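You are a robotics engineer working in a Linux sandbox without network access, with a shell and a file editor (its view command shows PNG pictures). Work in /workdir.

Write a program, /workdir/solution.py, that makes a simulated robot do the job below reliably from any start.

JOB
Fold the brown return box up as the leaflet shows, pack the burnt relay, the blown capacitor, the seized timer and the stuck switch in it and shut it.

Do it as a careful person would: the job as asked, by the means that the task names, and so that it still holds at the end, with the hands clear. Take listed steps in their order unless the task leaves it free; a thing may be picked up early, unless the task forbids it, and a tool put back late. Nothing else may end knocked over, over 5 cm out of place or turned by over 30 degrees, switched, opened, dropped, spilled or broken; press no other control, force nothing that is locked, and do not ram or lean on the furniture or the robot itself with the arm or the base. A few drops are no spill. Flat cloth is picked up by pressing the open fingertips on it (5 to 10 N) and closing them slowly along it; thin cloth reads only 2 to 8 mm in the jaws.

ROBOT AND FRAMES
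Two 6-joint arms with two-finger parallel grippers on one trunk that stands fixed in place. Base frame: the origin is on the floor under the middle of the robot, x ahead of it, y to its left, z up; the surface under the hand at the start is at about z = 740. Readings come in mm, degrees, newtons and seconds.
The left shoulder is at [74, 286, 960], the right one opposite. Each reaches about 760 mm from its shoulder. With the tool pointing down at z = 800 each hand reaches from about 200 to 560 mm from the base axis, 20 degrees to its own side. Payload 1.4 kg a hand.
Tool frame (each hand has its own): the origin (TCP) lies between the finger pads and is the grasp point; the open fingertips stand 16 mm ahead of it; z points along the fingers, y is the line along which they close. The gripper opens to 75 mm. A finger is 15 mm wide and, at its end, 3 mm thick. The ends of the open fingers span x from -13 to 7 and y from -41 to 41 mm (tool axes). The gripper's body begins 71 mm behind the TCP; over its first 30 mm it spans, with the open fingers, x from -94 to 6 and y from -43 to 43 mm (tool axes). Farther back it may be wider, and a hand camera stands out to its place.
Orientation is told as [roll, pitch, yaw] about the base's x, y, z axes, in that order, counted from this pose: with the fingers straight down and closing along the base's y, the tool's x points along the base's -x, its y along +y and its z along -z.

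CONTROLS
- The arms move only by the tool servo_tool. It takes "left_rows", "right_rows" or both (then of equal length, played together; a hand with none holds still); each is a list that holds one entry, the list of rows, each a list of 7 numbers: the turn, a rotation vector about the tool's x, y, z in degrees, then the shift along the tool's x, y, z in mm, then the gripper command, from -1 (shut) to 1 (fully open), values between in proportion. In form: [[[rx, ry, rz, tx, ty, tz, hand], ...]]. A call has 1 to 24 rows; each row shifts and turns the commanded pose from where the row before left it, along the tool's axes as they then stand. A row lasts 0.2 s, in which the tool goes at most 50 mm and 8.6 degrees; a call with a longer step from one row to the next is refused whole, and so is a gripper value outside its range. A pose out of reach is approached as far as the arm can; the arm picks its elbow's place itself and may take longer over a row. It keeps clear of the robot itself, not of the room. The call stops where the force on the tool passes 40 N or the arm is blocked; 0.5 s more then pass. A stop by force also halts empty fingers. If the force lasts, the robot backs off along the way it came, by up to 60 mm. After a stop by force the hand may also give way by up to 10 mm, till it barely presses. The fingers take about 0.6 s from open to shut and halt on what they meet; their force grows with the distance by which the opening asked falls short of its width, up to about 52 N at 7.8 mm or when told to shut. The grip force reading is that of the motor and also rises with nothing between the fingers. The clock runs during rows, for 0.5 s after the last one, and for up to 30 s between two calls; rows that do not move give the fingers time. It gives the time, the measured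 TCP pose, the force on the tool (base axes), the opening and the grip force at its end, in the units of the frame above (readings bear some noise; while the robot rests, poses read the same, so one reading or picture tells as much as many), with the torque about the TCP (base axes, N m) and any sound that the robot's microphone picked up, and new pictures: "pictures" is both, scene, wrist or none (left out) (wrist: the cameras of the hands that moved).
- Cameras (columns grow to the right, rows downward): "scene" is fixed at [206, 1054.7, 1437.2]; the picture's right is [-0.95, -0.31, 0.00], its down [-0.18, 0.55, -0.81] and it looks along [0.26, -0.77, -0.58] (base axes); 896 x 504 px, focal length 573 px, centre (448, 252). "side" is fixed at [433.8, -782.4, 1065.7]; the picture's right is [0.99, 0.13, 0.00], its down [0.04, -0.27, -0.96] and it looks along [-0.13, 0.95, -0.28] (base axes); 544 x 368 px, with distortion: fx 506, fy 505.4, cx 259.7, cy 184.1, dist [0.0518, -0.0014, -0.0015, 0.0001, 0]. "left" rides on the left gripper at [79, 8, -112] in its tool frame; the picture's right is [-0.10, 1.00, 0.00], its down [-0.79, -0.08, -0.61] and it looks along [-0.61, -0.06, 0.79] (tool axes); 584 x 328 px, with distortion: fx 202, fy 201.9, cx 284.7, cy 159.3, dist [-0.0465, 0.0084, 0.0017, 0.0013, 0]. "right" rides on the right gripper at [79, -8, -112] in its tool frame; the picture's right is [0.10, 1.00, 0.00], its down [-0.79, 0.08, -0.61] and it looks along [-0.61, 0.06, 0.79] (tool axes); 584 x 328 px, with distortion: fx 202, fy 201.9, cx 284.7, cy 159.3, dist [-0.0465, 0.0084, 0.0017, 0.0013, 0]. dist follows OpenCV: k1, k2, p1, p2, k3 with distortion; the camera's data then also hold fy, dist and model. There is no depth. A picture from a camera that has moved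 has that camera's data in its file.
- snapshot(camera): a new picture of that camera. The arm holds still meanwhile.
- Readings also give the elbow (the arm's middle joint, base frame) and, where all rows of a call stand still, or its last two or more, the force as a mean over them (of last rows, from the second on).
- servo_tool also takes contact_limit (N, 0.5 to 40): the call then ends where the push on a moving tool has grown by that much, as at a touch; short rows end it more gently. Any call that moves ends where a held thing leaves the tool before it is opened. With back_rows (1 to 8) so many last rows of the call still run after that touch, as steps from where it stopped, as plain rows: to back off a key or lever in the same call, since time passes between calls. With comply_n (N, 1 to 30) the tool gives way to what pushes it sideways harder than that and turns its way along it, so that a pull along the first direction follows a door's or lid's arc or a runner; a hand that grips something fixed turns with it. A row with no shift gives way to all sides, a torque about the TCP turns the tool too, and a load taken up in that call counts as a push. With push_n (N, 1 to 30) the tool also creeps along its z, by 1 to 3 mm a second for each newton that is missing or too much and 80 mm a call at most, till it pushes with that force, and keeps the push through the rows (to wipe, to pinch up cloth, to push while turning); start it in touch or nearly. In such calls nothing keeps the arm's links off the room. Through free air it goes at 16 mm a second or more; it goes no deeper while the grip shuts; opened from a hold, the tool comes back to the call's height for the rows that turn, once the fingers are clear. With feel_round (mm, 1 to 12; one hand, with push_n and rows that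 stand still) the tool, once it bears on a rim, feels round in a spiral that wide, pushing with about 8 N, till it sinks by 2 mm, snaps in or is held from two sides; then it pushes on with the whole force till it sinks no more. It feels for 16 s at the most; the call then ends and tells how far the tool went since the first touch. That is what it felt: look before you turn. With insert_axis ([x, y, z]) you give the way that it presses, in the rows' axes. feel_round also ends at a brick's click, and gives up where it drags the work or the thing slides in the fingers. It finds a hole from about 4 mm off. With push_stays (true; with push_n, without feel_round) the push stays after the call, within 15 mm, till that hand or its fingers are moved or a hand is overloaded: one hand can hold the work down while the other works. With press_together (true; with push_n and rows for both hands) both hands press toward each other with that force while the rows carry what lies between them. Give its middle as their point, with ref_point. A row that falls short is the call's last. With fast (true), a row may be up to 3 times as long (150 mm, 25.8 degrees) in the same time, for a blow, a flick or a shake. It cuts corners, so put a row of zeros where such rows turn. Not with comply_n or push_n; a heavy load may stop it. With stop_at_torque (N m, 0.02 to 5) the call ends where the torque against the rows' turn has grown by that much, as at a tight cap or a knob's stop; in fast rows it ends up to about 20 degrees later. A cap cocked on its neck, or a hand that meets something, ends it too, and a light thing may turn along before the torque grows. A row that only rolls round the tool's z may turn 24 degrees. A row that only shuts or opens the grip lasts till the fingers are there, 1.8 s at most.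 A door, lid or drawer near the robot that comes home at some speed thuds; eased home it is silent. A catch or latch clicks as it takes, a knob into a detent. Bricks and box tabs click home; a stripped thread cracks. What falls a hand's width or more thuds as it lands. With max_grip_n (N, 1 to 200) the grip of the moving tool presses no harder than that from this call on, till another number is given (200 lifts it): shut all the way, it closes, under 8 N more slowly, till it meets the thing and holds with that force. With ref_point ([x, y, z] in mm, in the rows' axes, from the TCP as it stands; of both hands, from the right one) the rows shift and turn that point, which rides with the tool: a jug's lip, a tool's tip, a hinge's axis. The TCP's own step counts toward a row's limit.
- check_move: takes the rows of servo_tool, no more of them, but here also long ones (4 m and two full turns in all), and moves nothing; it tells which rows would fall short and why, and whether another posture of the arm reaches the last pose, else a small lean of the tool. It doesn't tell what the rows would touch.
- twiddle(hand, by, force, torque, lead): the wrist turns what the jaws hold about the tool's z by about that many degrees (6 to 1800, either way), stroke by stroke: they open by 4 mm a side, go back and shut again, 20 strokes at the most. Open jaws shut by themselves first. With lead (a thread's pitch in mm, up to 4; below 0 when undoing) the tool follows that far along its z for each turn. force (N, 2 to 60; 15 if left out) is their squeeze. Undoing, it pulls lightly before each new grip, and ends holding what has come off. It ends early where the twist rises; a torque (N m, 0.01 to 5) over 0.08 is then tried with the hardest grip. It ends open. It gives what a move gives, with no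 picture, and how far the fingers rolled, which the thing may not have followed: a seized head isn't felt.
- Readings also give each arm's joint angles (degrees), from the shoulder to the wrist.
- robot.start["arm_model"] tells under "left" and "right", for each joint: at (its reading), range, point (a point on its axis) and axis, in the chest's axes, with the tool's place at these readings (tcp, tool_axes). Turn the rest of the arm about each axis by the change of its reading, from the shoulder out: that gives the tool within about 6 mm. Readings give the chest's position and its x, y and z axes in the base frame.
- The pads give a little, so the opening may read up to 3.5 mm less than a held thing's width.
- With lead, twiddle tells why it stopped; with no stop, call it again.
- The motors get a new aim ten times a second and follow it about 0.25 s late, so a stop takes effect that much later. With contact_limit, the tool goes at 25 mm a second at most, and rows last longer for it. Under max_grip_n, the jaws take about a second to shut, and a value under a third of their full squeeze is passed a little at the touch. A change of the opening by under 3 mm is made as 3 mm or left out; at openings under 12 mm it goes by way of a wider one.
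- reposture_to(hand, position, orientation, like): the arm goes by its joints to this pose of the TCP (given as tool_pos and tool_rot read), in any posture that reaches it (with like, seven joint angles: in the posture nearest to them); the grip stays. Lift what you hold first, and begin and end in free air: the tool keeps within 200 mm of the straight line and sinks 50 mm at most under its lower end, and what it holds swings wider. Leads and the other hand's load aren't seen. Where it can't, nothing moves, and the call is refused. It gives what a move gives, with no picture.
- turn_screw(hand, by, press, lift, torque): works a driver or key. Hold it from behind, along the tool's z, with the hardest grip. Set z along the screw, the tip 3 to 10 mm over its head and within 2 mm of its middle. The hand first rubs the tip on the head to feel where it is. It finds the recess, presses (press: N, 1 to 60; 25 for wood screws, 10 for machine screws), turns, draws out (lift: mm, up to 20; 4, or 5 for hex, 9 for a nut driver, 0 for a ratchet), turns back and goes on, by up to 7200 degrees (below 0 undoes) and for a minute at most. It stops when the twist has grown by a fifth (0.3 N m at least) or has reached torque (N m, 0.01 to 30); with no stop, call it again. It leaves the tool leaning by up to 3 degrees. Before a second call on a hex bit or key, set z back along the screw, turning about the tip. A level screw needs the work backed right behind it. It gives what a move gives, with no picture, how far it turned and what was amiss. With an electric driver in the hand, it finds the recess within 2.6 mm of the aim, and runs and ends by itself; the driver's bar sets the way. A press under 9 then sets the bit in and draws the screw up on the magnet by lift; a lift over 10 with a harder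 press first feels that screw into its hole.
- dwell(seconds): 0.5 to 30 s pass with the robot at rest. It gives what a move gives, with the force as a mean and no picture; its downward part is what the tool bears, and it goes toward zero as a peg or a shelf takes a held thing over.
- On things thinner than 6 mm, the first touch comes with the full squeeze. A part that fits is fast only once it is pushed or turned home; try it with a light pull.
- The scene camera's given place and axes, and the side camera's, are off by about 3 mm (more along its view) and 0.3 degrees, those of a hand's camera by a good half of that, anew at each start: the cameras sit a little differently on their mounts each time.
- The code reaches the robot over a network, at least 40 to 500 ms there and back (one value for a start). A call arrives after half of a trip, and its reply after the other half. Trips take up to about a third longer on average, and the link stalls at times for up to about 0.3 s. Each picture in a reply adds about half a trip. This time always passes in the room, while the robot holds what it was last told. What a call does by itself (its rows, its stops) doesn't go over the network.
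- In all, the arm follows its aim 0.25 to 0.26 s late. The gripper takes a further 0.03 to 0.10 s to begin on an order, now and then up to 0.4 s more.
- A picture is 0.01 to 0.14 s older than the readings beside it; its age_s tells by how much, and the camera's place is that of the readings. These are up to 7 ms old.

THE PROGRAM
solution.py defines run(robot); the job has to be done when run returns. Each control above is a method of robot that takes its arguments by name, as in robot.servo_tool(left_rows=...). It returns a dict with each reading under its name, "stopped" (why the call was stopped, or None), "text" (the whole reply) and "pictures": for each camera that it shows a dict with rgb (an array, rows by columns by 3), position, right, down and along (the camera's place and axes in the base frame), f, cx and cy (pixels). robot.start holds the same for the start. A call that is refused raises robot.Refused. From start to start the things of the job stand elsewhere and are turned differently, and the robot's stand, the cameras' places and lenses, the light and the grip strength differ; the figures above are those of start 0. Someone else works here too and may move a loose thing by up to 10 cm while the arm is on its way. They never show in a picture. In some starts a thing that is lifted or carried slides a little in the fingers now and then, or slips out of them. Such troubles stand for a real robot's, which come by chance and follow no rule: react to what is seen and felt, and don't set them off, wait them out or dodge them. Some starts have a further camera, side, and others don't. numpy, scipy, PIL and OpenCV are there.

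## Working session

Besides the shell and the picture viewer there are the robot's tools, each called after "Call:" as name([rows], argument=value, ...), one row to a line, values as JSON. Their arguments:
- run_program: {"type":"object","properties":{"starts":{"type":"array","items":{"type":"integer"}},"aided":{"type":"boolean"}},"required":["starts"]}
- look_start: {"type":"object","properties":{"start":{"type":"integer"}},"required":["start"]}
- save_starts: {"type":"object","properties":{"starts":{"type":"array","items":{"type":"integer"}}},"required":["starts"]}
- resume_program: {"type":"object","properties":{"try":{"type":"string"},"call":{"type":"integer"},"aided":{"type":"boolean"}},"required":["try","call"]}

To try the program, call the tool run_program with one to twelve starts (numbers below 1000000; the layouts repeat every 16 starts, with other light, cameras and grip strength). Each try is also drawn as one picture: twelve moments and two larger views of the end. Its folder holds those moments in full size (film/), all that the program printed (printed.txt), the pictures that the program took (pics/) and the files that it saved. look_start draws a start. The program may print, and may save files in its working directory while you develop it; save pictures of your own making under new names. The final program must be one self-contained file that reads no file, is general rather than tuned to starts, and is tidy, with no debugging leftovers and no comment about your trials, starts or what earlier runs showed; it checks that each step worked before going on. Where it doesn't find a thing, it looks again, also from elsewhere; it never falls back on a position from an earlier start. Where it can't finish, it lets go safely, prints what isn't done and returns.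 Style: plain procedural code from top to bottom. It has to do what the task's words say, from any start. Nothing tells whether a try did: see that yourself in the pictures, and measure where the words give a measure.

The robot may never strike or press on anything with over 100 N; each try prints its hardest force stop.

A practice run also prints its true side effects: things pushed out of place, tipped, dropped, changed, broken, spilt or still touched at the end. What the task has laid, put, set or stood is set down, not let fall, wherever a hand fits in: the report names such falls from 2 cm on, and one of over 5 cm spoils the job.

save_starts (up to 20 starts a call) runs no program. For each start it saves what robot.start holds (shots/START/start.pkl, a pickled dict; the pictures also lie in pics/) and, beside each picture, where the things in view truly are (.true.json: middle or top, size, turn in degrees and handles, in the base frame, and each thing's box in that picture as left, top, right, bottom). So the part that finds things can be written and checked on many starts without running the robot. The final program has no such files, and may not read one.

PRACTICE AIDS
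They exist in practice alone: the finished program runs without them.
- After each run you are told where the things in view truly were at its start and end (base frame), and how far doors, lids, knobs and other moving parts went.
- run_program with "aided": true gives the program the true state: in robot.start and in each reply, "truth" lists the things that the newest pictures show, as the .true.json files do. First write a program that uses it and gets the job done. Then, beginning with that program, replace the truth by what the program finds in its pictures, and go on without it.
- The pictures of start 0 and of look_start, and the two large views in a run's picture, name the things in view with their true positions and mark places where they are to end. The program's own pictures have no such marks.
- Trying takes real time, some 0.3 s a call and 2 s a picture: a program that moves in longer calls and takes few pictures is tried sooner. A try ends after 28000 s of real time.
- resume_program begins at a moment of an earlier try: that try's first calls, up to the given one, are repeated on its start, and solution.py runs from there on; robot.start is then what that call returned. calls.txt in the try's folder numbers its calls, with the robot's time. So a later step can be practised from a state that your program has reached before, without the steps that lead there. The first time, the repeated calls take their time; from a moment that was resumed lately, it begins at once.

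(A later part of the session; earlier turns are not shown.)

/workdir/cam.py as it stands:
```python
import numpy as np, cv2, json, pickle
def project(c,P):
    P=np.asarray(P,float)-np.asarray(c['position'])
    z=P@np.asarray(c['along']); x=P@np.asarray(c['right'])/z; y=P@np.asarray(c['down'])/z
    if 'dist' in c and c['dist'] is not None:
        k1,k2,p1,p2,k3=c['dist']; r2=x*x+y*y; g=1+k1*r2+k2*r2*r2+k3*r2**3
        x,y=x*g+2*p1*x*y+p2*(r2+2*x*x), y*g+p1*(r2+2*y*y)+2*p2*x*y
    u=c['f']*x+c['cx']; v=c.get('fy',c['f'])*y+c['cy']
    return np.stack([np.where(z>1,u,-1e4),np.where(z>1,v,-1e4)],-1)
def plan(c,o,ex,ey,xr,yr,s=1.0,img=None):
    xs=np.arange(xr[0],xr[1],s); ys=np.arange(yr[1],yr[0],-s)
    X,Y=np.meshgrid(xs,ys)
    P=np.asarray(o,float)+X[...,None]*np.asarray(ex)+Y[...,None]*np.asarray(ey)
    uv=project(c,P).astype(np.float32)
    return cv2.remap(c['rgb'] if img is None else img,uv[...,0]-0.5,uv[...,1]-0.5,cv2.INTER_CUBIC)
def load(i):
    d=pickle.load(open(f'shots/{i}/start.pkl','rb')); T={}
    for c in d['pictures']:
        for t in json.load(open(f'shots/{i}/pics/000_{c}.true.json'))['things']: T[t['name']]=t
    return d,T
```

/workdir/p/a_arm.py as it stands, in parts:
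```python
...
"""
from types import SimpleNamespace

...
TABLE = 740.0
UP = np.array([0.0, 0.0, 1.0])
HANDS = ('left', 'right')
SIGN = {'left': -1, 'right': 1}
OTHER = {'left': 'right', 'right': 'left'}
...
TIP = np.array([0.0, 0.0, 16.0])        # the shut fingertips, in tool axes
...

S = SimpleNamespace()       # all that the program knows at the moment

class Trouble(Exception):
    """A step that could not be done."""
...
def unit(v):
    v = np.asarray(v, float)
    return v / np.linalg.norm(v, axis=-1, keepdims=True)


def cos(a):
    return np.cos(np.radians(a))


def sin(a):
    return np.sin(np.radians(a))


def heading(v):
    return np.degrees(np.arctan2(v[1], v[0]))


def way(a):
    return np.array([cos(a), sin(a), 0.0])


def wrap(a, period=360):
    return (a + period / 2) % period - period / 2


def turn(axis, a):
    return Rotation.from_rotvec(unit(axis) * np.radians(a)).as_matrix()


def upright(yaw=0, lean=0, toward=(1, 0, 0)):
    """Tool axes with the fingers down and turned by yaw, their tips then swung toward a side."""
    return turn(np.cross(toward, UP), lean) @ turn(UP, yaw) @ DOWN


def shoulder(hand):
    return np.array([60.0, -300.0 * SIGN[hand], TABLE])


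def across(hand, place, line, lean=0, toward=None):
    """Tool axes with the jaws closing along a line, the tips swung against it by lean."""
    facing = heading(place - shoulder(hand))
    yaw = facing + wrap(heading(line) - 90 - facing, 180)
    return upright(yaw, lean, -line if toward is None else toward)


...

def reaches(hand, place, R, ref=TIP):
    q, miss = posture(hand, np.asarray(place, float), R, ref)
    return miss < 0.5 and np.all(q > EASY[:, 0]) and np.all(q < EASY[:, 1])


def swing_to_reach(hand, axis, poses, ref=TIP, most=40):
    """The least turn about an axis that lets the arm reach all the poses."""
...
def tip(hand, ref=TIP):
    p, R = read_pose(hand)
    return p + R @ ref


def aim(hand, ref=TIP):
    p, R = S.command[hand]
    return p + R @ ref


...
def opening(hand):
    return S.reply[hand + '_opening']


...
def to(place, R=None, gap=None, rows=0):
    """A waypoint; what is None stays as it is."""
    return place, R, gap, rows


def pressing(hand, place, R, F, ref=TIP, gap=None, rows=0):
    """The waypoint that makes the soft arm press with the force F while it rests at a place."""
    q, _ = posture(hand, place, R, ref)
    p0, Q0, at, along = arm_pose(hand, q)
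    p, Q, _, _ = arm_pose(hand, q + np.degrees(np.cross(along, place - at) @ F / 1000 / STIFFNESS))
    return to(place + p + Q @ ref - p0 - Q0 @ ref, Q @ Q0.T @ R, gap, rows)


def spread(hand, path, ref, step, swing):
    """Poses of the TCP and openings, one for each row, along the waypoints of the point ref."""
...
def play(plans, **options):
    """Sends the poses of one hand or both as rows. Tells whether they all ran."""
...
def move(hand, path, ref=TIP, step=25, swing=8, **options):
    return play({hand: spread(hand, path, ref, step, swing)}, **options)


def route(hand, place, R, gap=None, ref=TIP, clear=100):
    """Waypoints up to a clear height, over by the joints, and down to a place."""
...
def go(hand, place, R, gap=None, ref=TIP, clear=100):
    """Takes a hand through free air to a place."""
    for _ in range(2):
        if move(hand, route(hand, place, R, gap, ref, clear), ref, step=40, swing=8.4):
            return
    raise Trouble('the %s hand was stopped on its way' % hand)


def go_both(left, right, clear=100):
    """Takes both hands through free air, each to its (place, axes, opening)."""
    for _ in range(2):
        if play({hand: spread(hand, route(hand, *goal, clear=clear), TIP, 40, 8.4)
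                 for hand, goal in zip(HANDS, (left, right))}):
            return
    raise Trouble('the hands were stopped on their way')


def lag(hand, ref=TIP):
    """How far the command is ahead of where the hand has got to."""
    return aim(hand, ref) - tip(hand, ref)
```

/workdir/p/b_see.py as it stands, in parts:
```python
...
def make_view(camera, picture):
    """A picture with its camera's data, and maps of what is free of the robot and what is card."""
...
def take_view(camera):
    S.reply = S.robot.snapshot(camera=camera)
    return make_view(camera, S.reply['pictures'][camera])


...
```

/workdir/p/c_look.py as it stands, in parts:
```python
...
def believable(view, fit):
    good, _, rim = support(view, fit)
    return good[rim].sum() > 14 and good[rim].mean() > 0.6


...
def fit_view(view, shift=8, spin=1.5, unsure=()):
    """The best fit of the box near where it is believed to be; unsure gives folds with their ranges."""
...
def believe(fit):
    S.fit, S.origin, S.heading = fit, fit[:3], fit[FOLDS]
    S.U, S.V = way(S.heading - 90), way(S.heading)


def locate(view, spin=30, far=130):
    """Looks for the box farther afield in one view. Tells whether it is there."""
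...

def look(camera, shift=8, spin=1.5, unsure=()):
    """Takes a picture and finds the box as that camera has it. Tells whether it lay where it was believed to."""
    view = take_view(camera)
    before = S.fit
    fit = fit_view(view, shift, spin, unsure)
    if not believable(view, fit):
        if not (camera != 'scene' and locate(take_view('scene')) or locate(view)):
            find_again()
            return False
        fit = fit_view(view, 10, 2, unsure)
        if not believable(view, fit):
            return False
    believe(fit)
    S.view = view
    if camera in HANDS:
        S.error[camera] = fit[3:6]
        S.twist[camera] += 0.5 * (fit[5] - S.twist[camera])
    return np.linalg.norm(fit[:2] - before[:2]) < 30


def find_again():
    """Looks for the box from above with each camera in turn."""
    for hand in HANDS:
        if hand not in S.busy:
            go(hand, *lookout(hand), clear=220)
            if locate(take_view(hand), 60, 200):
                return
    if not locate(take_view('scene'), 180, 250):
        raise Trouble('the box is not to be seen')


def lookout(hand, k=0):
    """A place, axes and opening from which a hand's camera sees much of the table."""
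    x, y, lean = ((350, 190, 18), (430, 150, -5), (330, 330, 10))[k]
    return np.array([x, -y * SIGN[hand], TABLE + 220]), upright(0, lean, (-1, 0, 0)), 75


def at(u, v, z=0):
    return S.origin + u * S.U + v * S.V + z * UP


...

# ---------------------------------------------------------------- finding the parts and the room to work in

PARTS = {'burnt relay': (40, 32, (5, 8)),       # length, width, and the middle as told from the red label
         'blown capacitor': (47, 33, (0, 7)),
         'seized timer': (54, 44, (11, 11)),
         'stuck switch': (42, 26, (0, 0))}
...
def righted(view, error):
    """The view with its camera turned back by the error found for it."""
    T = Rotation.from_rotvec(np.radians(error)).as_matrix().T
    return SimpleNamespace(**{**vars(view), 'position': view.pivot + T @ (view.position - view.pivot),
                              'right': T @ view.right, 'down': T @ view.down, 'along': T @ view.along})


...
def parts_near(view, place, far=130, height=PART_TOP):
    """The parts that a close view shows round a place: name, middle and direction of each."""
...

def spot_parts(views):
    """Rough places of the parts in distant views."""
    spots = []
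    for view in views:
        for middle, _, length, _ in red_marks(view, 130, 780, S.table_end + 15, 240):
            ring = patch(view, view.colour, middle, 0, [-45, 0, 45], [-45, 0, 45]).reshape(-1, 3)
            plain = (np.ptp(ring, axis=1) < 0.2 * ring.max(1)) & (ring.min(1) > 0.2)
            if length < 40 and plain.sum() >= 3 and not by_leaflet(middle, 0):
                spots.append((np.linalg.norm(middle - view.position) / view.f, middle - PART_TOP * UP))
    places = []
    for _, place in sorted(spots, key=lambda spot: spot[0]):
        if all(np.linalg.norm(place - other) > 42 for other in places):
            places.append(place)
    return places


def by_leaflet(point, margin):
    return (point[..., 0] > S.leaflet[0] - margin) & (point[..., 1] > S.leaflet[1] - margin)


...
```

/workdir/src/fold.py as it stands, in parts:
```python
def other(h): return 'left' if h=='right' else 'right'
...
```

```bash
cd /workdir/runs; for d in 011 012 013 014 015; do echo "## $d"; sed -n '/^def run/,$p' ${d}_start8/solution.py | cut -c1-200 | tail -9; grep -E "fold|press|free|peak|ear|done|polar" ${d}_start8/printed.txt | cut -c1-140 | head -26; done
```

```text
## 011
    go(left=(B(0,0,20),R,1)); mv('left',[(B(0,0,3),),push('left',B(0,0,3),R,-4*UP)],step=8,pictures='scene',max_grip_n=200); sh('pressed','left')
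    mv('left',[push('left',B(0,50,3),R,-4*UP+2*S.V)],step=10,pictures='scene'); sh('slid','left')
    mv('left',[push('left',B(50,50,3),R,-4*UP+2*S.U)],step=10,pictures='scene'); sh('slid','left')
    R=ori(S.yaw+20)
    mv('left',[push('left',B(50,50,3),R,-4*UP)],step=10,turn=3,pictures='scene'); sh('turned','left')
    R=ori(S.yaw)
    mv('left',[push('left',B(50,50,3),R,-1.5*UP)],step=10,turn=3,pictures='scene'); sh('turned','left')
    mv('left',[push('left',B(100,100,3),R,-1.5*UP)],step=10,turn=3,pictures='scene'); sh('slid','left')
    mv('left',[(B(100,100,60),)],pictures='both'); sh('up','left')
40 pressed l [0.1 1.1 3.6] e [2.8 2.4 7. ] F [-0.4  0.6  4.5] o75  box [0. 0. 1.] 0.0 0
## 012
    q=np.array([*s,746.]); go(right=(q+20*UP,ori(-30)),clear=800); mv('right',[(q,)],step=8)
    mv('right',[(q,None,jaw(t['size'][1]+20),1)]); mv('right',[(q+60*UP,)],pictures='scene',max_grip_n=200)
    frame(); R=ori(S.yaw)
    go(left=(B(-160,50,20),R,-1),right=(B(160,50,20),R,-1),clear=800)
    move(left=[(B(-160,50,-4),),(B(-120,50,-4),)],right=[(B(160,50,-4),),(B(120,50,-4),)],step=8,pictures='scene'); sh('a','left'); sh('a')
    R=ori(0)
    move(left=[((430+50+12,120,736),R)],right=[((430+50+12,-120,736),R)],step=8,pictures='scene'); sh('a','left'); sh('a')
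    move(left=[((480,160,745),),((400,200,850),)],right=[((480,-160,745),),((400,-200,850),)],step=15,pictures='both'); sh('a','left'); sh('a')
    frame(); print(S.o,S.yaw)
## 013
    move(left=[((480,160,745),),((400,200,850),)],right=[((480,-160,745),),((400,-200,850),)],step=15,pictures='scene'); sh('a','left'); sh('a')
    for h,s in (('right',1),('left',-1)):
        frame(); print(S.o,S.yaw)
        K=Hinge(B(s*91.5,-20,1.5),s*S.U); o=other(h)
        w,path=hold(o,B(-s*30,10,3),s*S.U,side=4*s*S.U); go(**{o:w},clear=820); mv(o,path,step=10)
        for k in range(3):
            if lift(h,K,49): break
        overfold(h,K,49)
        mv(o,[(B(-s*30,10,10),),(B(-s*30,10,100),)],pictures='scene'); sh('done',o)
   polar 87.36731497958154 27.37647377046304
   polar 29.197468095732493 40.58319572497084
   polar 39.1039300959607 38.74677971113177
26 fold90 r [ 85.4 -21.1  43.5] e [22.5 -2.7 -9. ] F [ 5.6 -3.5  0.3] o0 RS=95 box [0. 0. 1.] 0.0 0
   polar (np.float64(98.21133856781461), np.float64(42.42023694360035))
27 fold140 r [ 58.  -21.8  30.6] e [ 6.2  2.6 16.3] F [ 4.6 -1.6  5.4] o0 RFe=-4 RBe=-4 RS=136 box [0. 0. 1.] 0.0 0
   polar (np.float64(139.0127870090138), np.float64(44.410977829303135))
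28 fold170 r [ 55.4 -21.8  23.7] e [-11.2   8.7  43.3] F [ 3.8 -1.1 14.6] o0 RFe=-23 RBe=-23 RS=145 box [0. 0. 1.] 0.0 0
   polar (np.float64(148.393772648536), np.float64(42.44441912652357))
29 press r [ 53.  -21.6  12.4] e [-50.8  30.3  69. ] F [ 0.7 -0.8 21.2] o0 RFe=-77 RBe=-77 RS=161 box [0. 0. 1.] 0.0 0
30 free r [121.4 -22.5  72.3] e [ 2.9 -2.5 -3.5] F [-0.5  0.2 -0.5] o0 RFe=-39 RBe=-39 RS=90 box [0. 0. 1.] 0.0 0
31 done l [-30.8   6.2  97.6] e [-0.8 -3.8 -2.4] F [-1.5 -2.3 -0.7] o0 RFe=-39 RBe=-39 RS=90 box [0. 0. 2.] 0.0 0
   polar 88.69219635659768 31.12370408129737
   polar 42.618994804476436 43.75020542494122
   polar 72.2001872734339 34.555982559766385
51 fold90 l [-86.8 -23.1  39.7] e [-23.8  -3.9 -12.1] F [-4.7 -1.5 -1.3] o0 RFe=-39 RBe=-39 RS=88 LS=98 box [0. 0. 1.] 0.0 0
   polar (np.float64(96.94232233108318), np.float64(38.52481487078466))
52 fold140 l [-60.3 -22.2  30.5] e [-8.9  2.7 16.5] F [-3.8 -0.9  9.2] o0 RFe=-39 LFe=-8 RBe=-39 LBe=-8 RS=88 LS=139 box [0. 0. 1.] 0.0 0
   polar (np.float64(137.09302561143517), np.float64(42.65857314225259))
53 fold170 l [-58.  -21.4  24.6] e [ 7.6  9.1 44. ] F [-4.8 -2.1 16.3] o0 RFe=-39 LFe=-29 RBe=-39 LBe=-29 RS=88 LS=148 box [0. 0. 1.] 0.0 0
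   polar (np.float64(145.42455665343925), np.float64(40.63042271933557))
54 press l [-56.  -21.5  14.6] e [45.2 29.4 70.9] F [-1.7  0.4 23.1] o0 RFe=-39 LFe=-78 RBe=-39 LBe=-78 RS=88 LS=161 box [0. 0. 1.] 0.0 0
55 free l [-120.4  -23.    73.9] e [-1.9 -3.  -1.9] F [ 0.5 -0.8 -0.9] o0 RFe=-39 LFe=-40 RBe=-39 LBe=-40 RS=88 LS=92 box [0. 0. 1.] 0.0 0
56 done r [34.3  8.  95. ] e [ 4.3 -2.  -5. ] F [ 1.  -2.1 -0.2] o0 RFe=-39 LFe=-40 RBe=-39 LBe=-40 RS=88 LS=92 box [ 1. -1.  2.] 0.0 0
## 014
        mv(o,[(B(-s*35,0,10),),(B(-s*35,0,100),)],pictures='scene'); sh('done',o); frame()
        if h=='left': go(right=(B(150,0,150),ori(0)))
    h='right'; o='left'
    go(right=(B(100,-150,150),ori(0)))
    p=B(-40,30,3); R=ori(S.yaw-90,28,S.U); go(left=(p+25*UP,R,-1),clear=820); mv(o,[(p,),push(o,p,R,-24*UP)],step=10)
    K=Hinge(B(30,-81.7,1.5),-S.V)
    for k in range(2):
        lift(h,K,104,N=5,T=1.8,top=40); snap(); sh('rest')
        if S.T['front wall']['now']>8: break
6 ear90 l [ -78.8 -108.1   31.3] e [-32.5 -36.5   1.1] F [-5.  -5.   1.2] o0 RFe=-39 LFe=11 RBe=-39 LBe=-40 RS=88 LS=112 FW=-3 box [-0.  1. 
   polar (np.float64(23.012395103051578), np.float64(32.378410321313524))
7 ear170 l [-101.6  -42.2   29.8] e [ 2.  -0.8  5.6] F [-0.6 -0.2  0.9] o0 RFe=-39 LFe=-3 RBe=-39 LBe=-40 RS=88 LS=92 box [-0.  2.  1.] -1.0
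   polar (np.float64(-164.45475560409878), np.float64(37.51030463369978))
8 free l [-57.4 -97.6  78.3] e [-2.3  1.7  1.3] F [-0.8  0.1 -1. ] o0 RFe=-39 LFe=-3 RBe=-39 LBe=-40 RS=88 LS=92 box [-0.  2.  1.] -1.0 0
10 ear90 l [-77.  105.8  32.6] e [-25.3  34.7   7.5] F [-3.8  6.3 -0.4] o0 RFe=-39 RBe=-39 LBe=14 RS=88 LS=105 BW=-2 LID=2 box [-0.  2.  2.]
   polar (np.float64(27.872417294232896), np.float64(31.09362622322185))
11 ear170 l [-103.8   31.2   25.8] e [1.9 3.2 2.1] F [-0.8 -0.7 -0.3] o0 RFe=-39 LFe=-3 RBe=-39 RS=87 LS=92 box [1. 0. 1.] 0.0 0
   polar (np.float64(-165.3330258334128), np.float64(48.66205565578025))
12 free l [-48.5  87.9  35.9] e [0. 0. 0.] F [-0.3  0.1  0.9] o0 RFe=-39 RBe=-39 RS=87 LS=92 box [2. 0. 1.] 0.0 0
13 done r [33.8 -0.8 99.9] e [-1.2 -0.8 -0.1] F [ 1.4 -0.2 -0.4] o0 RFe=-39 RBe=-39 RS=87 LS=92 box [ 4.  -0.9  2. ] 0.0 0
19 ear90 r [  76.9 -112.1   31.4] e [ 30.6 -40.1   1.3] F [ 4.2 -8.   4.7] o0 RFe=11 LFe=-3 RBe=-39 RS=106 LS=92 FW=-2 box [0. 0. 2.] 0.0 0
   polar (np.float64(23.3291617811971), np.float64(36.820154622005155))
20 ear170 r [109.6 -40.5  29.5] e [-3.9  2.4  6.1] F [-1.5  1.4 -0.7] o0 RFe=-3 LFe=-3 RBe=-39 RS=90 LS=92 box [0. 0. 1.] 0.0 0
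   polar (np.float64(-154.38488298267512), np.float64(41.86561775444667))
21 free r [ 58.3 -96.5  77.2] e [3.2 2.8 0.2] F [ 0.3 -0.4  0.2] o0 RFe=-3 LFe=-3 RBe=-39 RS=90 LS=92 box [0. 0. 1.] 0.0 0
23 ear90 r [ 75.2 106.1  33.1] e [23.6 34.6  8. ] F [ 2.2  6.6 -0.3] o0 LFe=-3 RBe=16 RS=102 LS=92 BW=-2 box [0. 0. 2.] 0.0 0
   polar (np.float64(30.411592377296557), np.float64(32.238599994650116))
24 ear170 r [113.4  26.2  25.7] e [-2.4  2.5  2.6] F [-1.   1.6  0.6] o0 RFe=-3 LFe=-3 RBe=2 RS=91 LS=92 box [-0.9 -3.   1. ] -1.0 0
   polar (np.float64(-157.20922864229053), np.float64(56.56493057967607))
25 free r [60.8 91.9 35.1] e [0. 0. 0.] F [ 2.2 -1.9  1.5] o0 LFe=-3 RS=134 LS=92 box [-0.9 -3.   1. ] -1.0 0
26 done l [-34.9  -2.5  99.9] e [ 0.1 -2.5 -0.1] F [-1.8 -2.8 -0.6] o0 LFe=-3 RS=129 LS=92 box [-5.9 -3.1  1. ] 0.0 0
   ! 347.4 ['the right forearm leant on something, up to 18 N', 'stops so far: 1, the hardest at 41 N']
   polar 20.848680316401147 62.217537267372684
   polar 22.281654003703423 92.23669150283678
## 015
def run(robot):
    init(robot); snap(); frame()
    go(left=(HOME['left'],ori(0)))
    carry('right',(91.5,40,28),ori(S.yaw),np.array([390,-100,740.]),90); frame(); print(S.o,S.yaw)
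    p=B(0,260,3); R=ori(S.yaw-90,25,-S.V); go(left=(p+25*UP,R,-1),clear=850); mv('left',[(p,),push('left',p,R,-16*UP)],step=10)
    for s,f in ((1,-1),(-1,-1),(1,1),(-1,1)): ear('right',s,f,a0=-35)
    go(right=(B(0,-200,150),ori(0))); mv('left',[(p,),(p+100*UP,)],pictures='scene'); sh('done')
17 ear90 r [ 50.9 -80.2  36. ] e [-2.9 -2.8  5.7] F [-2.1 -1.   0.2] o2 RFe=85 LFe=-40 RS=91 box [ 0.1 -1.   2. ] 0.0 0
   polar (np.float64(87.37241141834424), np.float64(40.65997256479943))
18 ear170 r [ 78.3 -37.8  37.6] e [-12.1   1.5   5.4] F [-2.5 -1.4  1.8] o3 RFe=162 RBe=-39 RS=90 box [1.  0.1 2. ] 0.0 0
   polar (np.float64(161.95012238553727), np.float64(42.549259177707675))
19 free r [ 53.1 -80.9  76.6] e [-0.6  0.7  1.6] F [ 0.   0.  -0.9] o25 RFe=85 RS=90 box [ 1.1 -0.9  2. ] 0.0 0
23 ear90 r [-48.2 -81.7  33.9] e [ 2.8 -4.2  3.3] F [-1.  -1.8 -0.4] o2 RFe=85 LFe=79 LS=90 box [2.  0.1 3. ] 0.0 1
   polar (np.float64(85.53731889112764), np.float64(43.39333904400656))
24 ear170 r [-76.1 -29.9  32.7] e [11.8 12.3  3.3] F [ 2.4  3.1 -0.6] o2 RFe=85 LFe=160 LBe=-40 LS=90 box [2.  0.1 2. ] 0.0 0
   polar (np.float64(162.3429546896022), np.float64(50.7464953998038))
25 free r [-54.  -82.2  75.1] e [-0.3 -0.6  0.1] F [-1.   0.2 -1.1] o26 RFe=85 LFe=83 LS=90 box [2.  0.1 2. ] 0.0 0
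29 ear90 r [61.7 86.1 32.6] e [ 9.8 10.1  3.7] F [-1.4 -1.8 -0.3] o3 RFe=85 RBe=79 LBe=-40 RS=90 LS=90 box [2.  0.1 2. ] 0.0 0
   polar (np.float64(75.32420876072628), np.float64(30.793084243300076))
30 ear170 r [98.9 64.8 33.4] e [10.3 24.1  2.3] F [ 1.1  2.8 -0.3] o5 RFe=85 RBe=138 RS=92 LS=90 BW=-2 LID=3 box [35.3 -3.5  6. ] 7.0 1
   polar (np.float64(-151.29381577922368), np.float64(15.340140557662156))
31 free r [56.1 77.3 73.4] e [ 2.5 -4.3 -1.6] F [-2.4 -2.7 -0.1] o24 RFe=85 RBe=75 LBe=-40 RS=89 LS=90 box [17.5 -6.8  2. ] 4.0 0
35 ear90 r [-41.5  77.2  35.2] e [13.1  1.1  6.1] F [4.3 1.3 1.3] o2 LFe=83 RBe=75 LBe=90 RS=89 LS=86 BW=3 box [17.5 -6.8  6. ] 4.0 3
   polar (np.float64(91.30791869941443), np.float64(49.99994606222663))
36 ear170 r [-76.8  35.5  35.9] e [12.9 -2.2  7.6] F [ 3.5 -1.4  4.1] o3 LFe=83 RBe=75 LBe=167 LS=88 BW=5 box [14.5 -6.   9. ] 3.0 5
   polar (np.float64(160.99646884150224), np.float64(45.27910629587179))
37 free r [-50.3  79.1  72.7] e [ 3.3 -2.5 -2.3] F [ 0.6 -1.5 -0.5] o26 LFe=83 RBe=75 LBe=88 RS=89 LS=86 box [14.5 -7.   2. ] 3.0 0
39 done r [   1.9 -198.   152.4] e [1.9 2.  2.4] F [0.5 0.4 0.1] o26 RFe=85 LFe=83 box [14.5 -7.   2. ] 3.0 0
```

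```bash
cd /workdir; df -h . | tail -1; cat mont.py; python3 - <<'E'
from cam import *; from mont import mont
ims=[]
for i in range(16):
    d,T=load(i); c=d['pictures']['scene']
    im=plan(c,(0,0,740),(0,-1,0),(1,0,0),(-750,600),(50,1000),4.2)[...,::-1].copy()
    P=lambda x,y:(int((-y+750)/4.2),int((1000-x)/4.2))
    cv2.line(im,P(470,750),P(470,215),(0,0,255)); cv2.line(im,P(470,215),P(1000,215),(0,0,255))
    cv2.rectangle(im,P(405+324,121),P(405-186,-161),(255,0,0))
    for s in ((618,-335),(618,-262),(548,-335),(548,-262)): cv2.circle(im,P(*s),6,(0,255,255))
    cv2.putText(im,str(i),(4,16),0,0.6,(255,255,255),2); ims.append(im)
cv2.imwrite('v/a.png',np.vstack([np.hstack(ims[k:k+4]) for k in range(0,16,4)]))
E
```

```text
/dev/vda        252G  2.0G   80G   3% /
import sys, cv2, numpy as np
def mont(files, out, cols, scale=1.0, labels=None):
    ims=[cv2.imread(f) if isinstance(f,str) else f for f in files]
    ims=[cv2.resize(i,None,fx=scale,fy=scale,interpolation=cv2.INTER_AREA if scale<1 else cv2.INTER_CUBIC) for i in ims]
    h=max(i.shape[0] for i in ims); w=max(i.shape[1] for i in ims)
    rows=(len(ims)+cols-1)//cols
    M=np.zeros((rows*h,cols*w,3),np.uint8)
    for k,i in enumerate(ims):
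        r,c=divmod(k,cols); M[r*h:r*h+i.shape[0],c*w:c*w+i.shape[1]]=i
        t=labels[k] if labels else (files[k].split('/')[-1] if isinstance(files[k],str) else str(k))
        cv2.putText(M,str(t),(c*w+4,r*h+16),cv2.FONT_HERSHEY_SIMPLEX,0.5,(0,255,255),1,cv2.LINE_AA)
    cv2.imwrite(out,M)
if __name__=='__main__':
    mont(sys.argv[4:],sys.argv[1],int(sys.argv[2]),float(sys.argv[3]))
```

View /workdir/v/a.png

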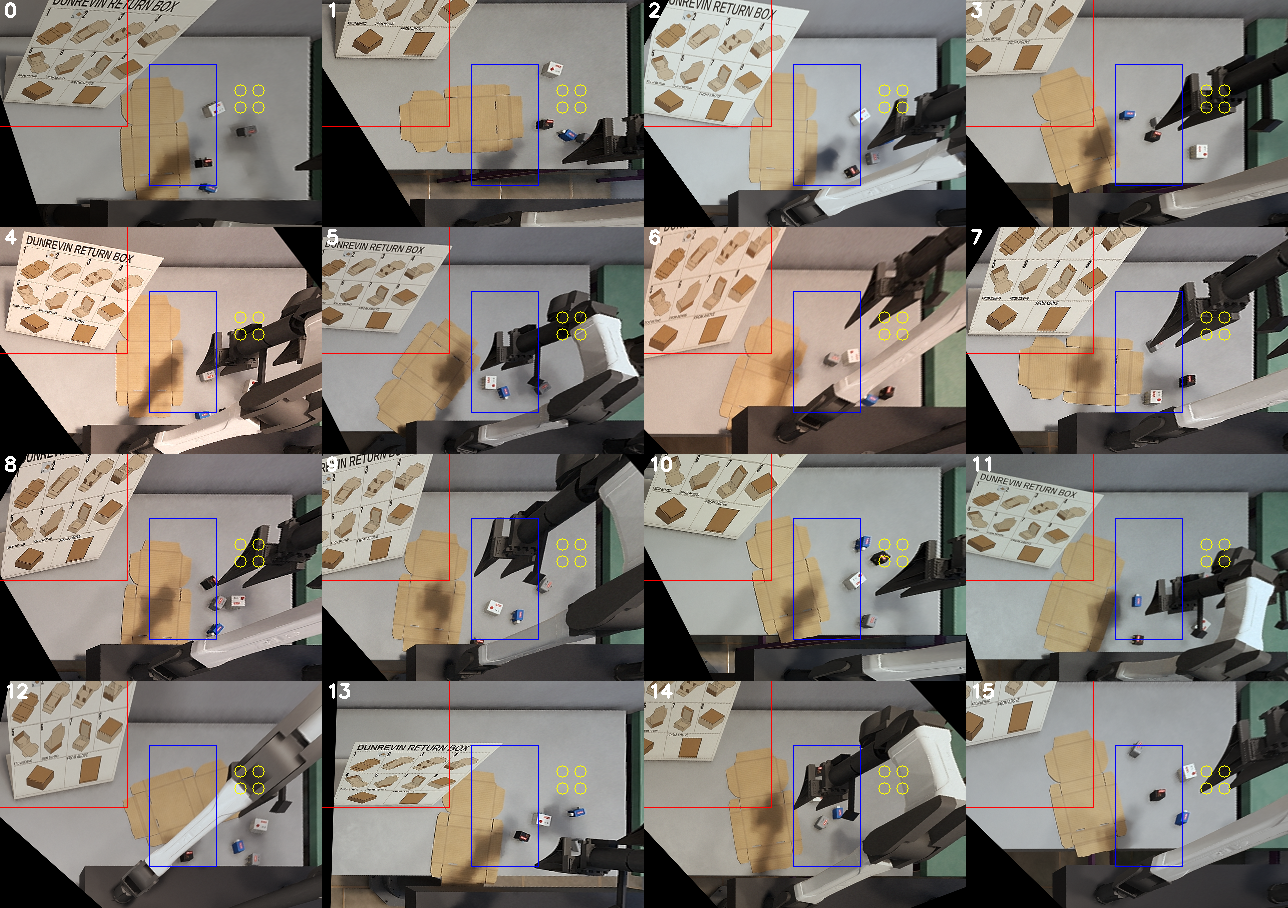

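```bash
cd /workdir; python3 - <<'E'
import re
a=open('p/a_arm.py').read()
a=a.replace('''S = SimpleNamespace()       # all''','''BULK = np.array([(x, y * side, z) for side in (-1, 1) for x, y, z in (      # corners of a hand and its camera
    (96, 29, -99), (110, 29, -117), (76, 29, -143), (-96, 45, -71), (6, 45, -71), (6, 45, -130), (-80, 45, -130))])

S = SimpleNamespace()       # all''')
a=a.replace('''def reaches(hand, place, R, ref=TIP):
    q, miss =''','''def reaches(hand, place, R, ref=TIP):
    """Whether the arm takes a pose with ease, its hand clear of the table and of the robot's cross beam."""
    x, _, z = (place + (BULK - ref) @ R.T).T
    if z.min() < TABLE + 8 or np.any((x < 143) & (z < TABLE + 180)):
        return False
    q, miss =''')
a=a.replace('''        if move(hand, route(hand, place, R, gap, ref, clear), ref, step=40, swing=8.4):
            return''','''        move(hand, route(hand, place, R, gap, ref, clear), ref, step=40, swing=8.4)
        if np.linalg.norm(tip(hand, ref) - place) < 25:
            return''')
a=a[:a.index('def go_both')]+'''def go_both(left, right, clear=100):
    """Takes both hands through free air, each to its (place, axes, opening)."""
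    goals = dict(zip(HANDS, (left, right)))
    play({hand: spread(hand, route(hand, *goal, clear=clear), TIP, 40, 8.4) for hand, goal in goals.items()})
    for hand, goal in goals.items():
        if np.linalg.norm(tip(hand) - goal[0]) > 25:
            go(hand, *goal, clear=clear)


def lag(hand, ref=TIP):
    """How far the command is ahead of where the hand has got to."""
    return aim(hand, ref) - tip(hand, ref)


def settle(hand, place, ref=TIP):
    """Makes up for what a hand in free air falls short of a place."""
    if np.linalg.norm(place - tip(hand, ref)) > 2.5:
        move(hand, [to(place + lag(hand, ref))], ref, step=15)


def grip(hand, newtons):
    move(hand, [to(None, gap=0)], max_grip_n=newtons)
    return opening(hand)


def release(hand, gap, away):
    """Opens the jaws where the hand is and draws it away."""
    move(hand, [to(None, gap=gap), to(tip(hand) + away)], step=20)


def resting(hand):
    """A place, axes and opening that keep a hand out of the way and out of the pictures."""
    return np.array([215.0, -420.0 * SIGN[hand], TABLE + 190]), upright(-35 * SIGN[hand]), 0


def rest(hand):
    if np.linalg.norm(tip(hand) - resting(hand)[0]) > 40:
        go(hand, *resting(hand), clear=150)


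def pin(hand, place, toward, push=14, lean=26, shove=0, above=25):
    """Holds the card down with the shut fingers, which lean away from the other hand."""
    R = across(hand, place, toward, lean, toward)
    R = swing_to_reach(hand, toward, [(place + 90 * UP, R), (place + 30 * toward, R)]) @ R
    go(hand, place + above * UP, R, 0)
    ahead = lag(hand) * [1, 1, 0]
    S.pinned[hand] = place, R
    if not move(hand, [to(place + ahead - 3 * UP), pressing(hand, place + ahead, R, shove * toward - push * UP)],
                step=12):
        raise Trouble('the %s hand could not hold the card down' % hand)


def unpin(hand):
    if hand in S.pinned:
        place, R = S.pinned.pop(hand)
        move(hand, [to(tip(hand) - 5 * UP, R), to(place + 100 * UP)])
'''
open('p/a_arm.py','w').write(a)

c=open('p/c_look.py').read()
c=c[:c.index('def by_leaflet')].rstrip()+'\n'
c=c.replace("130, 780, S.table_end + 15, 240","130, 780, right_end, 240").replace("def spot_parts(views):","def spot_parts(views, right_end):")
c=c.replace("and not by_leaflet(middle, 0):","and on_free_ground(middle):")
c=c.replace("finding the parts and the room to work in","finding the parts")
i,j=c.index('def look('),c.index('def at(')
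c=c[:i]+'''def look(camera, shift=8, spin=1.5, unsure=()):
    """Takes a picture and finds the box as that camera has it; a box far from its place stops the step."""
    view = take_view(camera)
    before = S.origin
    fit = fit_view(view, shift, spin, unsure)
    if not believable(view, fit):
        if not locate(view if camera == 'scene' else take_view('scene')):
            find_again()
            raise Trouble('the box was lost from sight')
        fit = fit_view(view, 12, 2, unsure)
    if believable(view, fit):
        believe(fit)
        if camera in HANDS:
            S.twist[camera] += 0.5 * (fit[5] - S.twist[camera])
    if np.linalg.norm((S.origin - before)[:2]) > 25 + 2 * shift:
        raise Trouble('the box has been moved')


def find_again():
    """Looks for the box from above with each camera in turn."""
    for hand in HANDS:
        unpin(hand)
        rest(hand)
    if locate(take_view('scene'), 90, 200):
        return
    for hand in HANDS:
        go(hand, *lookout(hand), clear=200)
        if locate(take_view(hand), 90, 200):
            return
    raise Trouble('the box is not to be seen')


def lookout(hand, k=0):
    """A place, axes and opening from which a hand's camera sees much of the table."""
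    x, y, lean = ((300, 150, 15), (410, 130, -5), (310, 340, 5))[k]
    return np.array([x, -y * SIGN[hand], TABLE + 210]), upright(0, lean, (-1, 0, 0)), 75


'''+c[j:]
c+='''

def upright_view(view):
    """A hand camera's view, set right by the box if that is in it."""
    fit = fit_view(view, 10, 0.5)
    return righted(view, fit[3:6]) if believable(view, fit) else view


def on_free_ground(points):
    """Whether points keep out of the far left of the table, where the leaflet stands, or within the blank's first place."""
    return (points[..., None, :2] <= S.bounds).all(-1).any(-1)
'''
open('p/c_look.py','w').write(c)
E
cat > p/d_parts.py <<'E'


# ---------------------------------------------------------------- moving the parts

GRASP = np.array([0.0, 0.0, 6.0])       # the point of the tool that goes to a part's middle
PARKING = [np.array([x, y, TABLE]) for x in (618, 548) for y in (-335, -262)]
HANDOVER = [np.array([x, y, TABLE]) for x in (450, 380, 310, 510) for y in (-100, -170, -30)]
FLAT_STATION = (405, -20, 0)        # x, y and heading for the sides and ears
MAIN_STATION = (380, -170, 90)      # for the front wall, the flap, packing and shutting
WING_STATION = (310, -30, 0)


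def apart(place, others):
    return min([np.linalg.norm((place - other)[:2]) for other in others] + [999])


def off_blank(place, pose):
    """How far a place is from the flat blank when that lies at x, y and heading."""
    x, y, a = np.moveaxis(np.asarray(pose, float), -1, 0)
    u = np.abs((place[0] - x) * sin(a) - (place[1] - y) * cos(a))
    v = (place[0] - x) * cos(a) + (place[1] - y) * sin(a)
    return np.min([np.hypot(np.maximum(u - half, 0), np.maximum(np.maximum(low - v, v - high), 0))
                   for half, low, high in ((141, -137, 134), (129, 134, 268), (88, -186, 324))], 0)


def box_pose():
    return np.array([*S.origin[:2], S.heading])


def survey():
    """Rough places of the parts, seen from the next pair of lookouts."""
    S.surveys += 1
    go_both(*(lookout(hand, (S.surveys - 1) % 3) for hand in HANDS), clear=200)
    views = [upright_view(take_view(hand)) for hand in HANDS] + [take_view('scene')]
    rest('left')
    return spot_parts(views, -365 if S.surveys < 3 else -480)


def inspect(place):
    """The parts round a place as a hand's camera shows them from close by, the nearest first."""
    hand = 'right' if np.linalg.norm(place - shoulder('right')) < 665 else 'left'
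    out = (place - shoulder(hand)) * [1, 1, 0]
    spot = shoulder(hand) + unit(out) * np.clip(np.linalg.norm(out), 250, 560) + 95 * UP
    spot[0] = max(spot[0], 250)
    R = upright(heading(out), 5, out)
    if hand == 'left' or tip('left')[1] < 300:
        rest(OTHER[hand])
    go(hand, spot, swing_to_reach(hand, R[:, 1], [(spot, R)]) @ R, 75)
    return parts_near(take_view(hand), place)


def jaw_gap(part, crosswise):
    return min(PARTS[part.name][0 if crosswise else 1] + 28, 75)


def choose_grip(part, goals, others):
    """A hand, tool axes and opening to take a part with, and the first goal that it can be set down at."""
    picks = []
    for hand, quarter, pitch in product(HANDS, (0, 180, 90, 270), range(-25, 46, 5)):
        yaw, gap = part.yaw + quarter, jaw_gap(part, quarter % 180)
        R = upright(yaw, pitch, way(yaw))
        corners = np.vstack([BULK - GRASP, [(0, side * (gap / 2 + 6), 10) for side in (-1, 1)]]) @ R.T
        room = min(apart(part.place + corner, others) for corner in corners if corner[2] < 22)
        if all(reaches(hand, part.place + z * UP, R, GRASP) for z in (12, 62)):
            picks.append((abs(pitch - 15) + 25 * (quarter % 180 > 0) + 6 * max(38 - room, 0), hand, R, gap, pitch))
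    for place, yaw, steepest in goals:
        for _, hand, R, gap, pitch in sorted(picks, key=lambda pick: pick[0]):
            Q = upright(yaw, pitch, way(yaw))
            if pitch <= steepest and all(reaches(hand, place + z * UP, Q, GRASP) for z in (12, 62)):
                return hand, R, gap, place, Q
    raise Trouble('the %s is out of reach' % part.name)


def take_part(part, goals, others):
    """Picks a part up. Gives the hand and where to put it, or None if it is no longer or not yet held."""
    relays = [(place, heading(place - shoulder(hand)), 45) for hand in HANDS[::-1] for place in HANDOVER
              if apart(place, others + [part.place]) > 75 and S.room_at(place)]
    hand, R, gap, goal, Q = choose_grip(part, goals + relays, others)
    if hand == 'left':
        rest('right')
    go(hand, part.place + 55 * UP, R, 75, GRASP, 70)
    seen = parts_near(take_view(hand), part.place, 70)
    if not seen or apart(part.place, [seen[0].place]) > 28 or abs(wrap(seen[0].yaw - part.yaw, 180)) > 20:
        return None
    R = turn(UP, wrap(seen[0].yaw - part.yaw, 180)) @ R
    part.place = seen[0].place
    ahead = lag(hand, GRASP) * [1, 1, 0]
    move(hand, [to(part.place + ahead + 50 * UP, R, gap), to(part.place + ahead + 7 * UP)], GRASP, step=15)
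    settle(hand, part.place + 10 * UP, GRASP)
    S.level = tip(hand, GRASP)[2] - TABLE
    if grip(hand, 15) > 18 and S.level < 24:
        move(hand, [to(part.place + 55 * UP)], GRASP, step=20)
        if opening(hand) > 18:
            S.carrying = hand
            return hand, goal, Q
    release(hand, 75, 45 * UP)
    return None


def put_down(hand, place, R, clear):
    """Sets the held part down and lets it go. Tells whether it was still held."""
    go(hand, place + (S.level + 25) * UP, R, None, GRASP, clear)
    held = opening(hand) > 18
    if held:
        move(hand, [to(place + lag(hand, GRASP) * [1, 1, 0] + (S.level - 5) * UP)], GRASP, step=10)
        settle(hand, place + (S.level - 2) * UP, GRASP)
    S.carrying = None
    release(hand, min(opening(hand) + 16, 75), 60 * UP)
    return held


def park_parts():
    """Moves the parts out of the way, as far as there is room for them."""
    S.room_at = lambda place: off_blank(place, box_pose()) > 40
    for _ in range(30):
        if len(S.parked) == len(PARTS):
            return
        S.spots = [spot for spot in S.spots if apart(spot, S.parked) > 40]
        if not S.spots:
            S.spots = survey()
            continue
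        S.spots.sort(key=lambda spot: (off_blank(spot, FLAT_STATION), spot[0]))
        seen = [part for part in inspect(S.spots.pop(0)) if apart(part.place, S.parked) > 35]
        if not seen:
            continue
        part = seen[0]
        S.spots = [other.place for other in seen[1:]] + [
            spot for spot in S.spots if apart(spot, [other.place for other in seen]) > 45]
        others = S.spots + S.parked
        free = [place for place in PARKING if apart(place, others) > 58 and S.room_at(place)]
        if not free:
            S.spots.append(part.place)
            return
        taken = take_part(part, [(free[0], 0, 45)], others)
        if taken and put_down(*taken, 62):
            (S.parked if taken[1] is free[0] else S.spots).append(taken[1])
        else:
            S.spots.append(part.place)
    raise Trouble('only %d of the parts were found' % len(S.parked))


# ---------------------------------------------------------------- pushing the flat blank into place

MIDDLE, SPREAD = 65, 150        # v of the blank's centre of friction, and the radius at which that friction acts
OUTLINE = np.array([(side * u, v) for side in (-1, 1) for u, v in (
    (88, -186), (135, -132), (141, 0), (137, 128), (129, 190), (129, 260), (70, 324))], float)


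def list_pushes():
    """For each push: where it meets the edge, the way in, the motion that it gives (u, v, turn) and its length."""
    edges = [((side * u, v), (-side * du, dv)) for side in (-1, 1) for u, vs, du, dv in (
        (140, (-105, -55, 0, 40, 65, 100), 1, 0), (128, (200, 240), 1, 0), (112, [-137], 0, 1),
        (65, [-184], 0, 1), (0, [-184], 0, 1), (108, [268], 0.35, -0.94), (45, [324], 0, -1)) for v in vs]
    pushes = []
    for (point, inward), slant, length in product(edges, (-22, 0, 22), (20, 45, 80, 130)):
        lever, (du, dv, _) = np.subtract(point, (0, MIDDLE)), way(heading(inward) + slant)
        spin = (lever[0] * dv - lever[1] * du) / SPREAD ** 2
        scale = length / np.hypot(du - spin * lever[1], dv + spin * lever[0])
        pushes.append((*point, *inward, du * scale, dv * scale, np.degrees(spin * scale), length))
    return np.array(pushes)


def placed(poses, points):
    """x and y of points (u, v) of the box when it lies at poses (x, y, heading)."""
    a, u, v = poses[..., 2], points[..., 0], points[..., 1]
    return poses[..., :2] + np.stack([u * sin(a) + v * cos(a), v * sin(a) - u * cos(a)], -1)


def pushed(poses, pushes, share=1.0):
    """The poses of the blank after a share of each push."""
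    du, dv, spin = np.moveaxis(share * pushes[..., 4:7], -1, 0)
    middle = placed(poses, np.array([0, MIDDLE]))
    a = poses[..., 2] + spin / 2
    middle = middle + np.sinc(spin / 360)[..., None] * np.stack([du * sin(a) + dv * cos(a),
                                                                  dv * sin(a) - du * cos(a)], -1)
    turned = np.concatenate([middle, (a + spin / 2)[..., None]], -1)
    return np.concatenate([placed(turned, np.array([0, -MIDDLE])), turned[..., 2:]], -1)


def misplaced(poses, station):
    """How far poses are from a station; up to 1 will do."""
    off = poses - np.array(station)
    return np.sqrt((off[..., 0] / 20) ** 2 + (off[..., 1] / 25) ** 2 + (wrap(off[..., 2]) / 8) ** 2)


def pushing_hand(start, end):
    """For the ways of a fingertip: whether the left hand is the one to go them, and whether it can."""
    far = [np.maximum(*(np.linalg.norm(p - shoulder(hand)[:2], axis=-1) for p in (start, end))) for hand in HANDS]
    near = [np.minimum(*(np.linalg.norm(p - shoulder(hand)[:2], axis=-1) for p in (start, end))) for hand in HANDS]
    cost = [np.where((n > 190) & (f < 570), np.abs(f - 350), 999) for n, f in zip(near, far)]
    return cost[0] < cost[1], np.minimum(*cost) < 999


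def plan_push(pushes):
    """The first of a few pushes that take the blank to its station, clear of the leaflet, the parts and the edge."""
    poses, firsts, costs = box_pose()[None], np.array([-1]), np.zeros(1)
    corners = placed(poses[0], OUTLINE)
    best = (np.inf, None)
    for _ in range(6):
        i, k = np.indices((len(poses), len(pushes))).reshape(2, -1)
        ends = pushed(poses[i], pushes[k])
        start = placed(poses[i], pushes[k, :2] - 30 * pushes[k, 2:4])
        end = placed(ends, pushes[k, :2])
        good = pushing_hand(start, end)[1] & on_free_ground(start + 35) & on_free_ground(end + 35)
        good &= np.minimum(start[:, 0], end[:, 0]) > max(S.near_edge, 255)
        for place in S.parked + S.spots:
            good &= np.minimum(*(np.linalg.norm(p - place[:2], axis=1) for p in (start, end))) > 55
        i, k, ends = i[good], k[good], ends[good]
        cost = costs[i] + 1 + pushes[k, 7] / 250
        order = np.argsort(cost + 0.4 * misplaced(ends, FLAT_STATION))[:6000]
        i, k, ends, cost = i[order], k[order], ends[order], cost[order]
        good = np.ones(len(i), bool)
        for between in (pushed(poses[i], pushes[k], 0.5), ends):
            points = placed(between[:, None], OUTLINE)
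            good &= on_free_ground(points).all(1) & (points[..., 0].max(1) < max(790, corners[:, 0].max()))
            good &= points[..., 0].min(1) > min(150, corners[:, 0].min() - 10)
            for place in S.parked + S.spots:
                good &= off_blank(place, between) > min(42, off_blank(place, box_pose()) - 3)
        _, kept = np.unique(np.round(ends[good] / [20, 20, 8]), axis=0, return_index=True)
        kept = np.flatnonzero(good)[np.sort(kept)[:120]]
        if not len(kept):
            break
        poses, firsts, costs = ends[kept], np.where(firsts[i[kept]] < 0, k[kept], firsts[i[kept]]), cost[kept]
        totals = costs + 2 * np.maximum(misplaced(poses, FLAT_STATION) - 0.5, 0)
        best = min(best, (totals.min(), firsts[totals.argmin()]))
        if best[0] < costs.min() + 1:
            break
    if best[1] is None:
        raise Trouble('the blank cannot be pushed into place')
    return pushes[best[1]]


def push_blank():
    """Pushes the flat blank to its station with a fingertip that slides on the table."""
    pushes = list_pushes()
    for _ in range(16):
        pose = box_pose()
        if misplaced(pose, FLAT_STATION) < 1:
            return
        push = plan_push(pushes)
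        points = [placed(pose, push[:2] - 30 * push[2:4])]
        points += [placed(pushed(pose, push, share), push[:2] + 4 * push[2:4]) for share in (0, 0.25, 0.5, 0.75, 1)]
        hand = 'left' if pushing_hand(points[0], points[-1])[0] else 'right'
        points = [np.array([*point, TABLE]) for point in points]
        outs = [point - shoulder(hand) for point in points]
        axes = [upright(heading(out), np.interp(np.linalg.norm(out), [400, 570], [6, 30]), out) for out in outs]
        axes = [swing_to_reach(hand, R[:, 1], [(p, R), (p + 60 * UP, R)]) @ R for p, R in zip(points, axes)]
        rest(OTHER[hand])
        go(hand, points[0] + 25 * UP, axes[0], 0, clear=60)
        move(hand, [to(points[0] - 14 * UP)], step=12)
        depth = (tip(hand)[2] - TABLE - 7) * UP
        move(hand, [to(point + depth, R) for point, R in zip(points, axes)], step=14)
        back = unit(points[-2] - points[-1])
        move(hand, [to(tip(hand) + 12 * back + 10 * UP), to(tip(hand) + 20 * back + 90 * UP)])
        S.fit[[0, 1, FOLDS]] = pushed(pose, push)
        if not locate(take_view('scene'), 25, 110):
            find_again()
    raise Trouble('the blank would not go into place')


def clear_table():
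    """Finds the blank and the parts, parks the parts and pushes the blank to where both hands reach it."""
    views = {camera: make_view(camera, S.robot.start['pictures'][camera]) for camera in ('scene', *HANDS)}
    if not locate(views['scene'], 180, 230):
        find_again()
    corners = placed(box_pose(), OUTLINE)
    S.bounds = np.vstack([corners + 12, (480, 9999), (9999, 215)])
    S.near_edge = corners[:, 0].min() + 15
    S.spots = spot_parts([views['scene']] + [upright_view(views[hand]) for hand in HANDS], -365)
    rest('left')
    park_parts()
    if not locate(take_view('scene')):
        find_again()
    push_blank()
    park_parts()
    if len(S.parked) < len(PARTS):
        raise Trouble('there is no room to put the parts aside')
E
sed -i 's/^from types import SimpleNamespace/from itertools import product\nfrom types import SimpleNamespace/' p/a_arm.py
```

```text
(no output)
```

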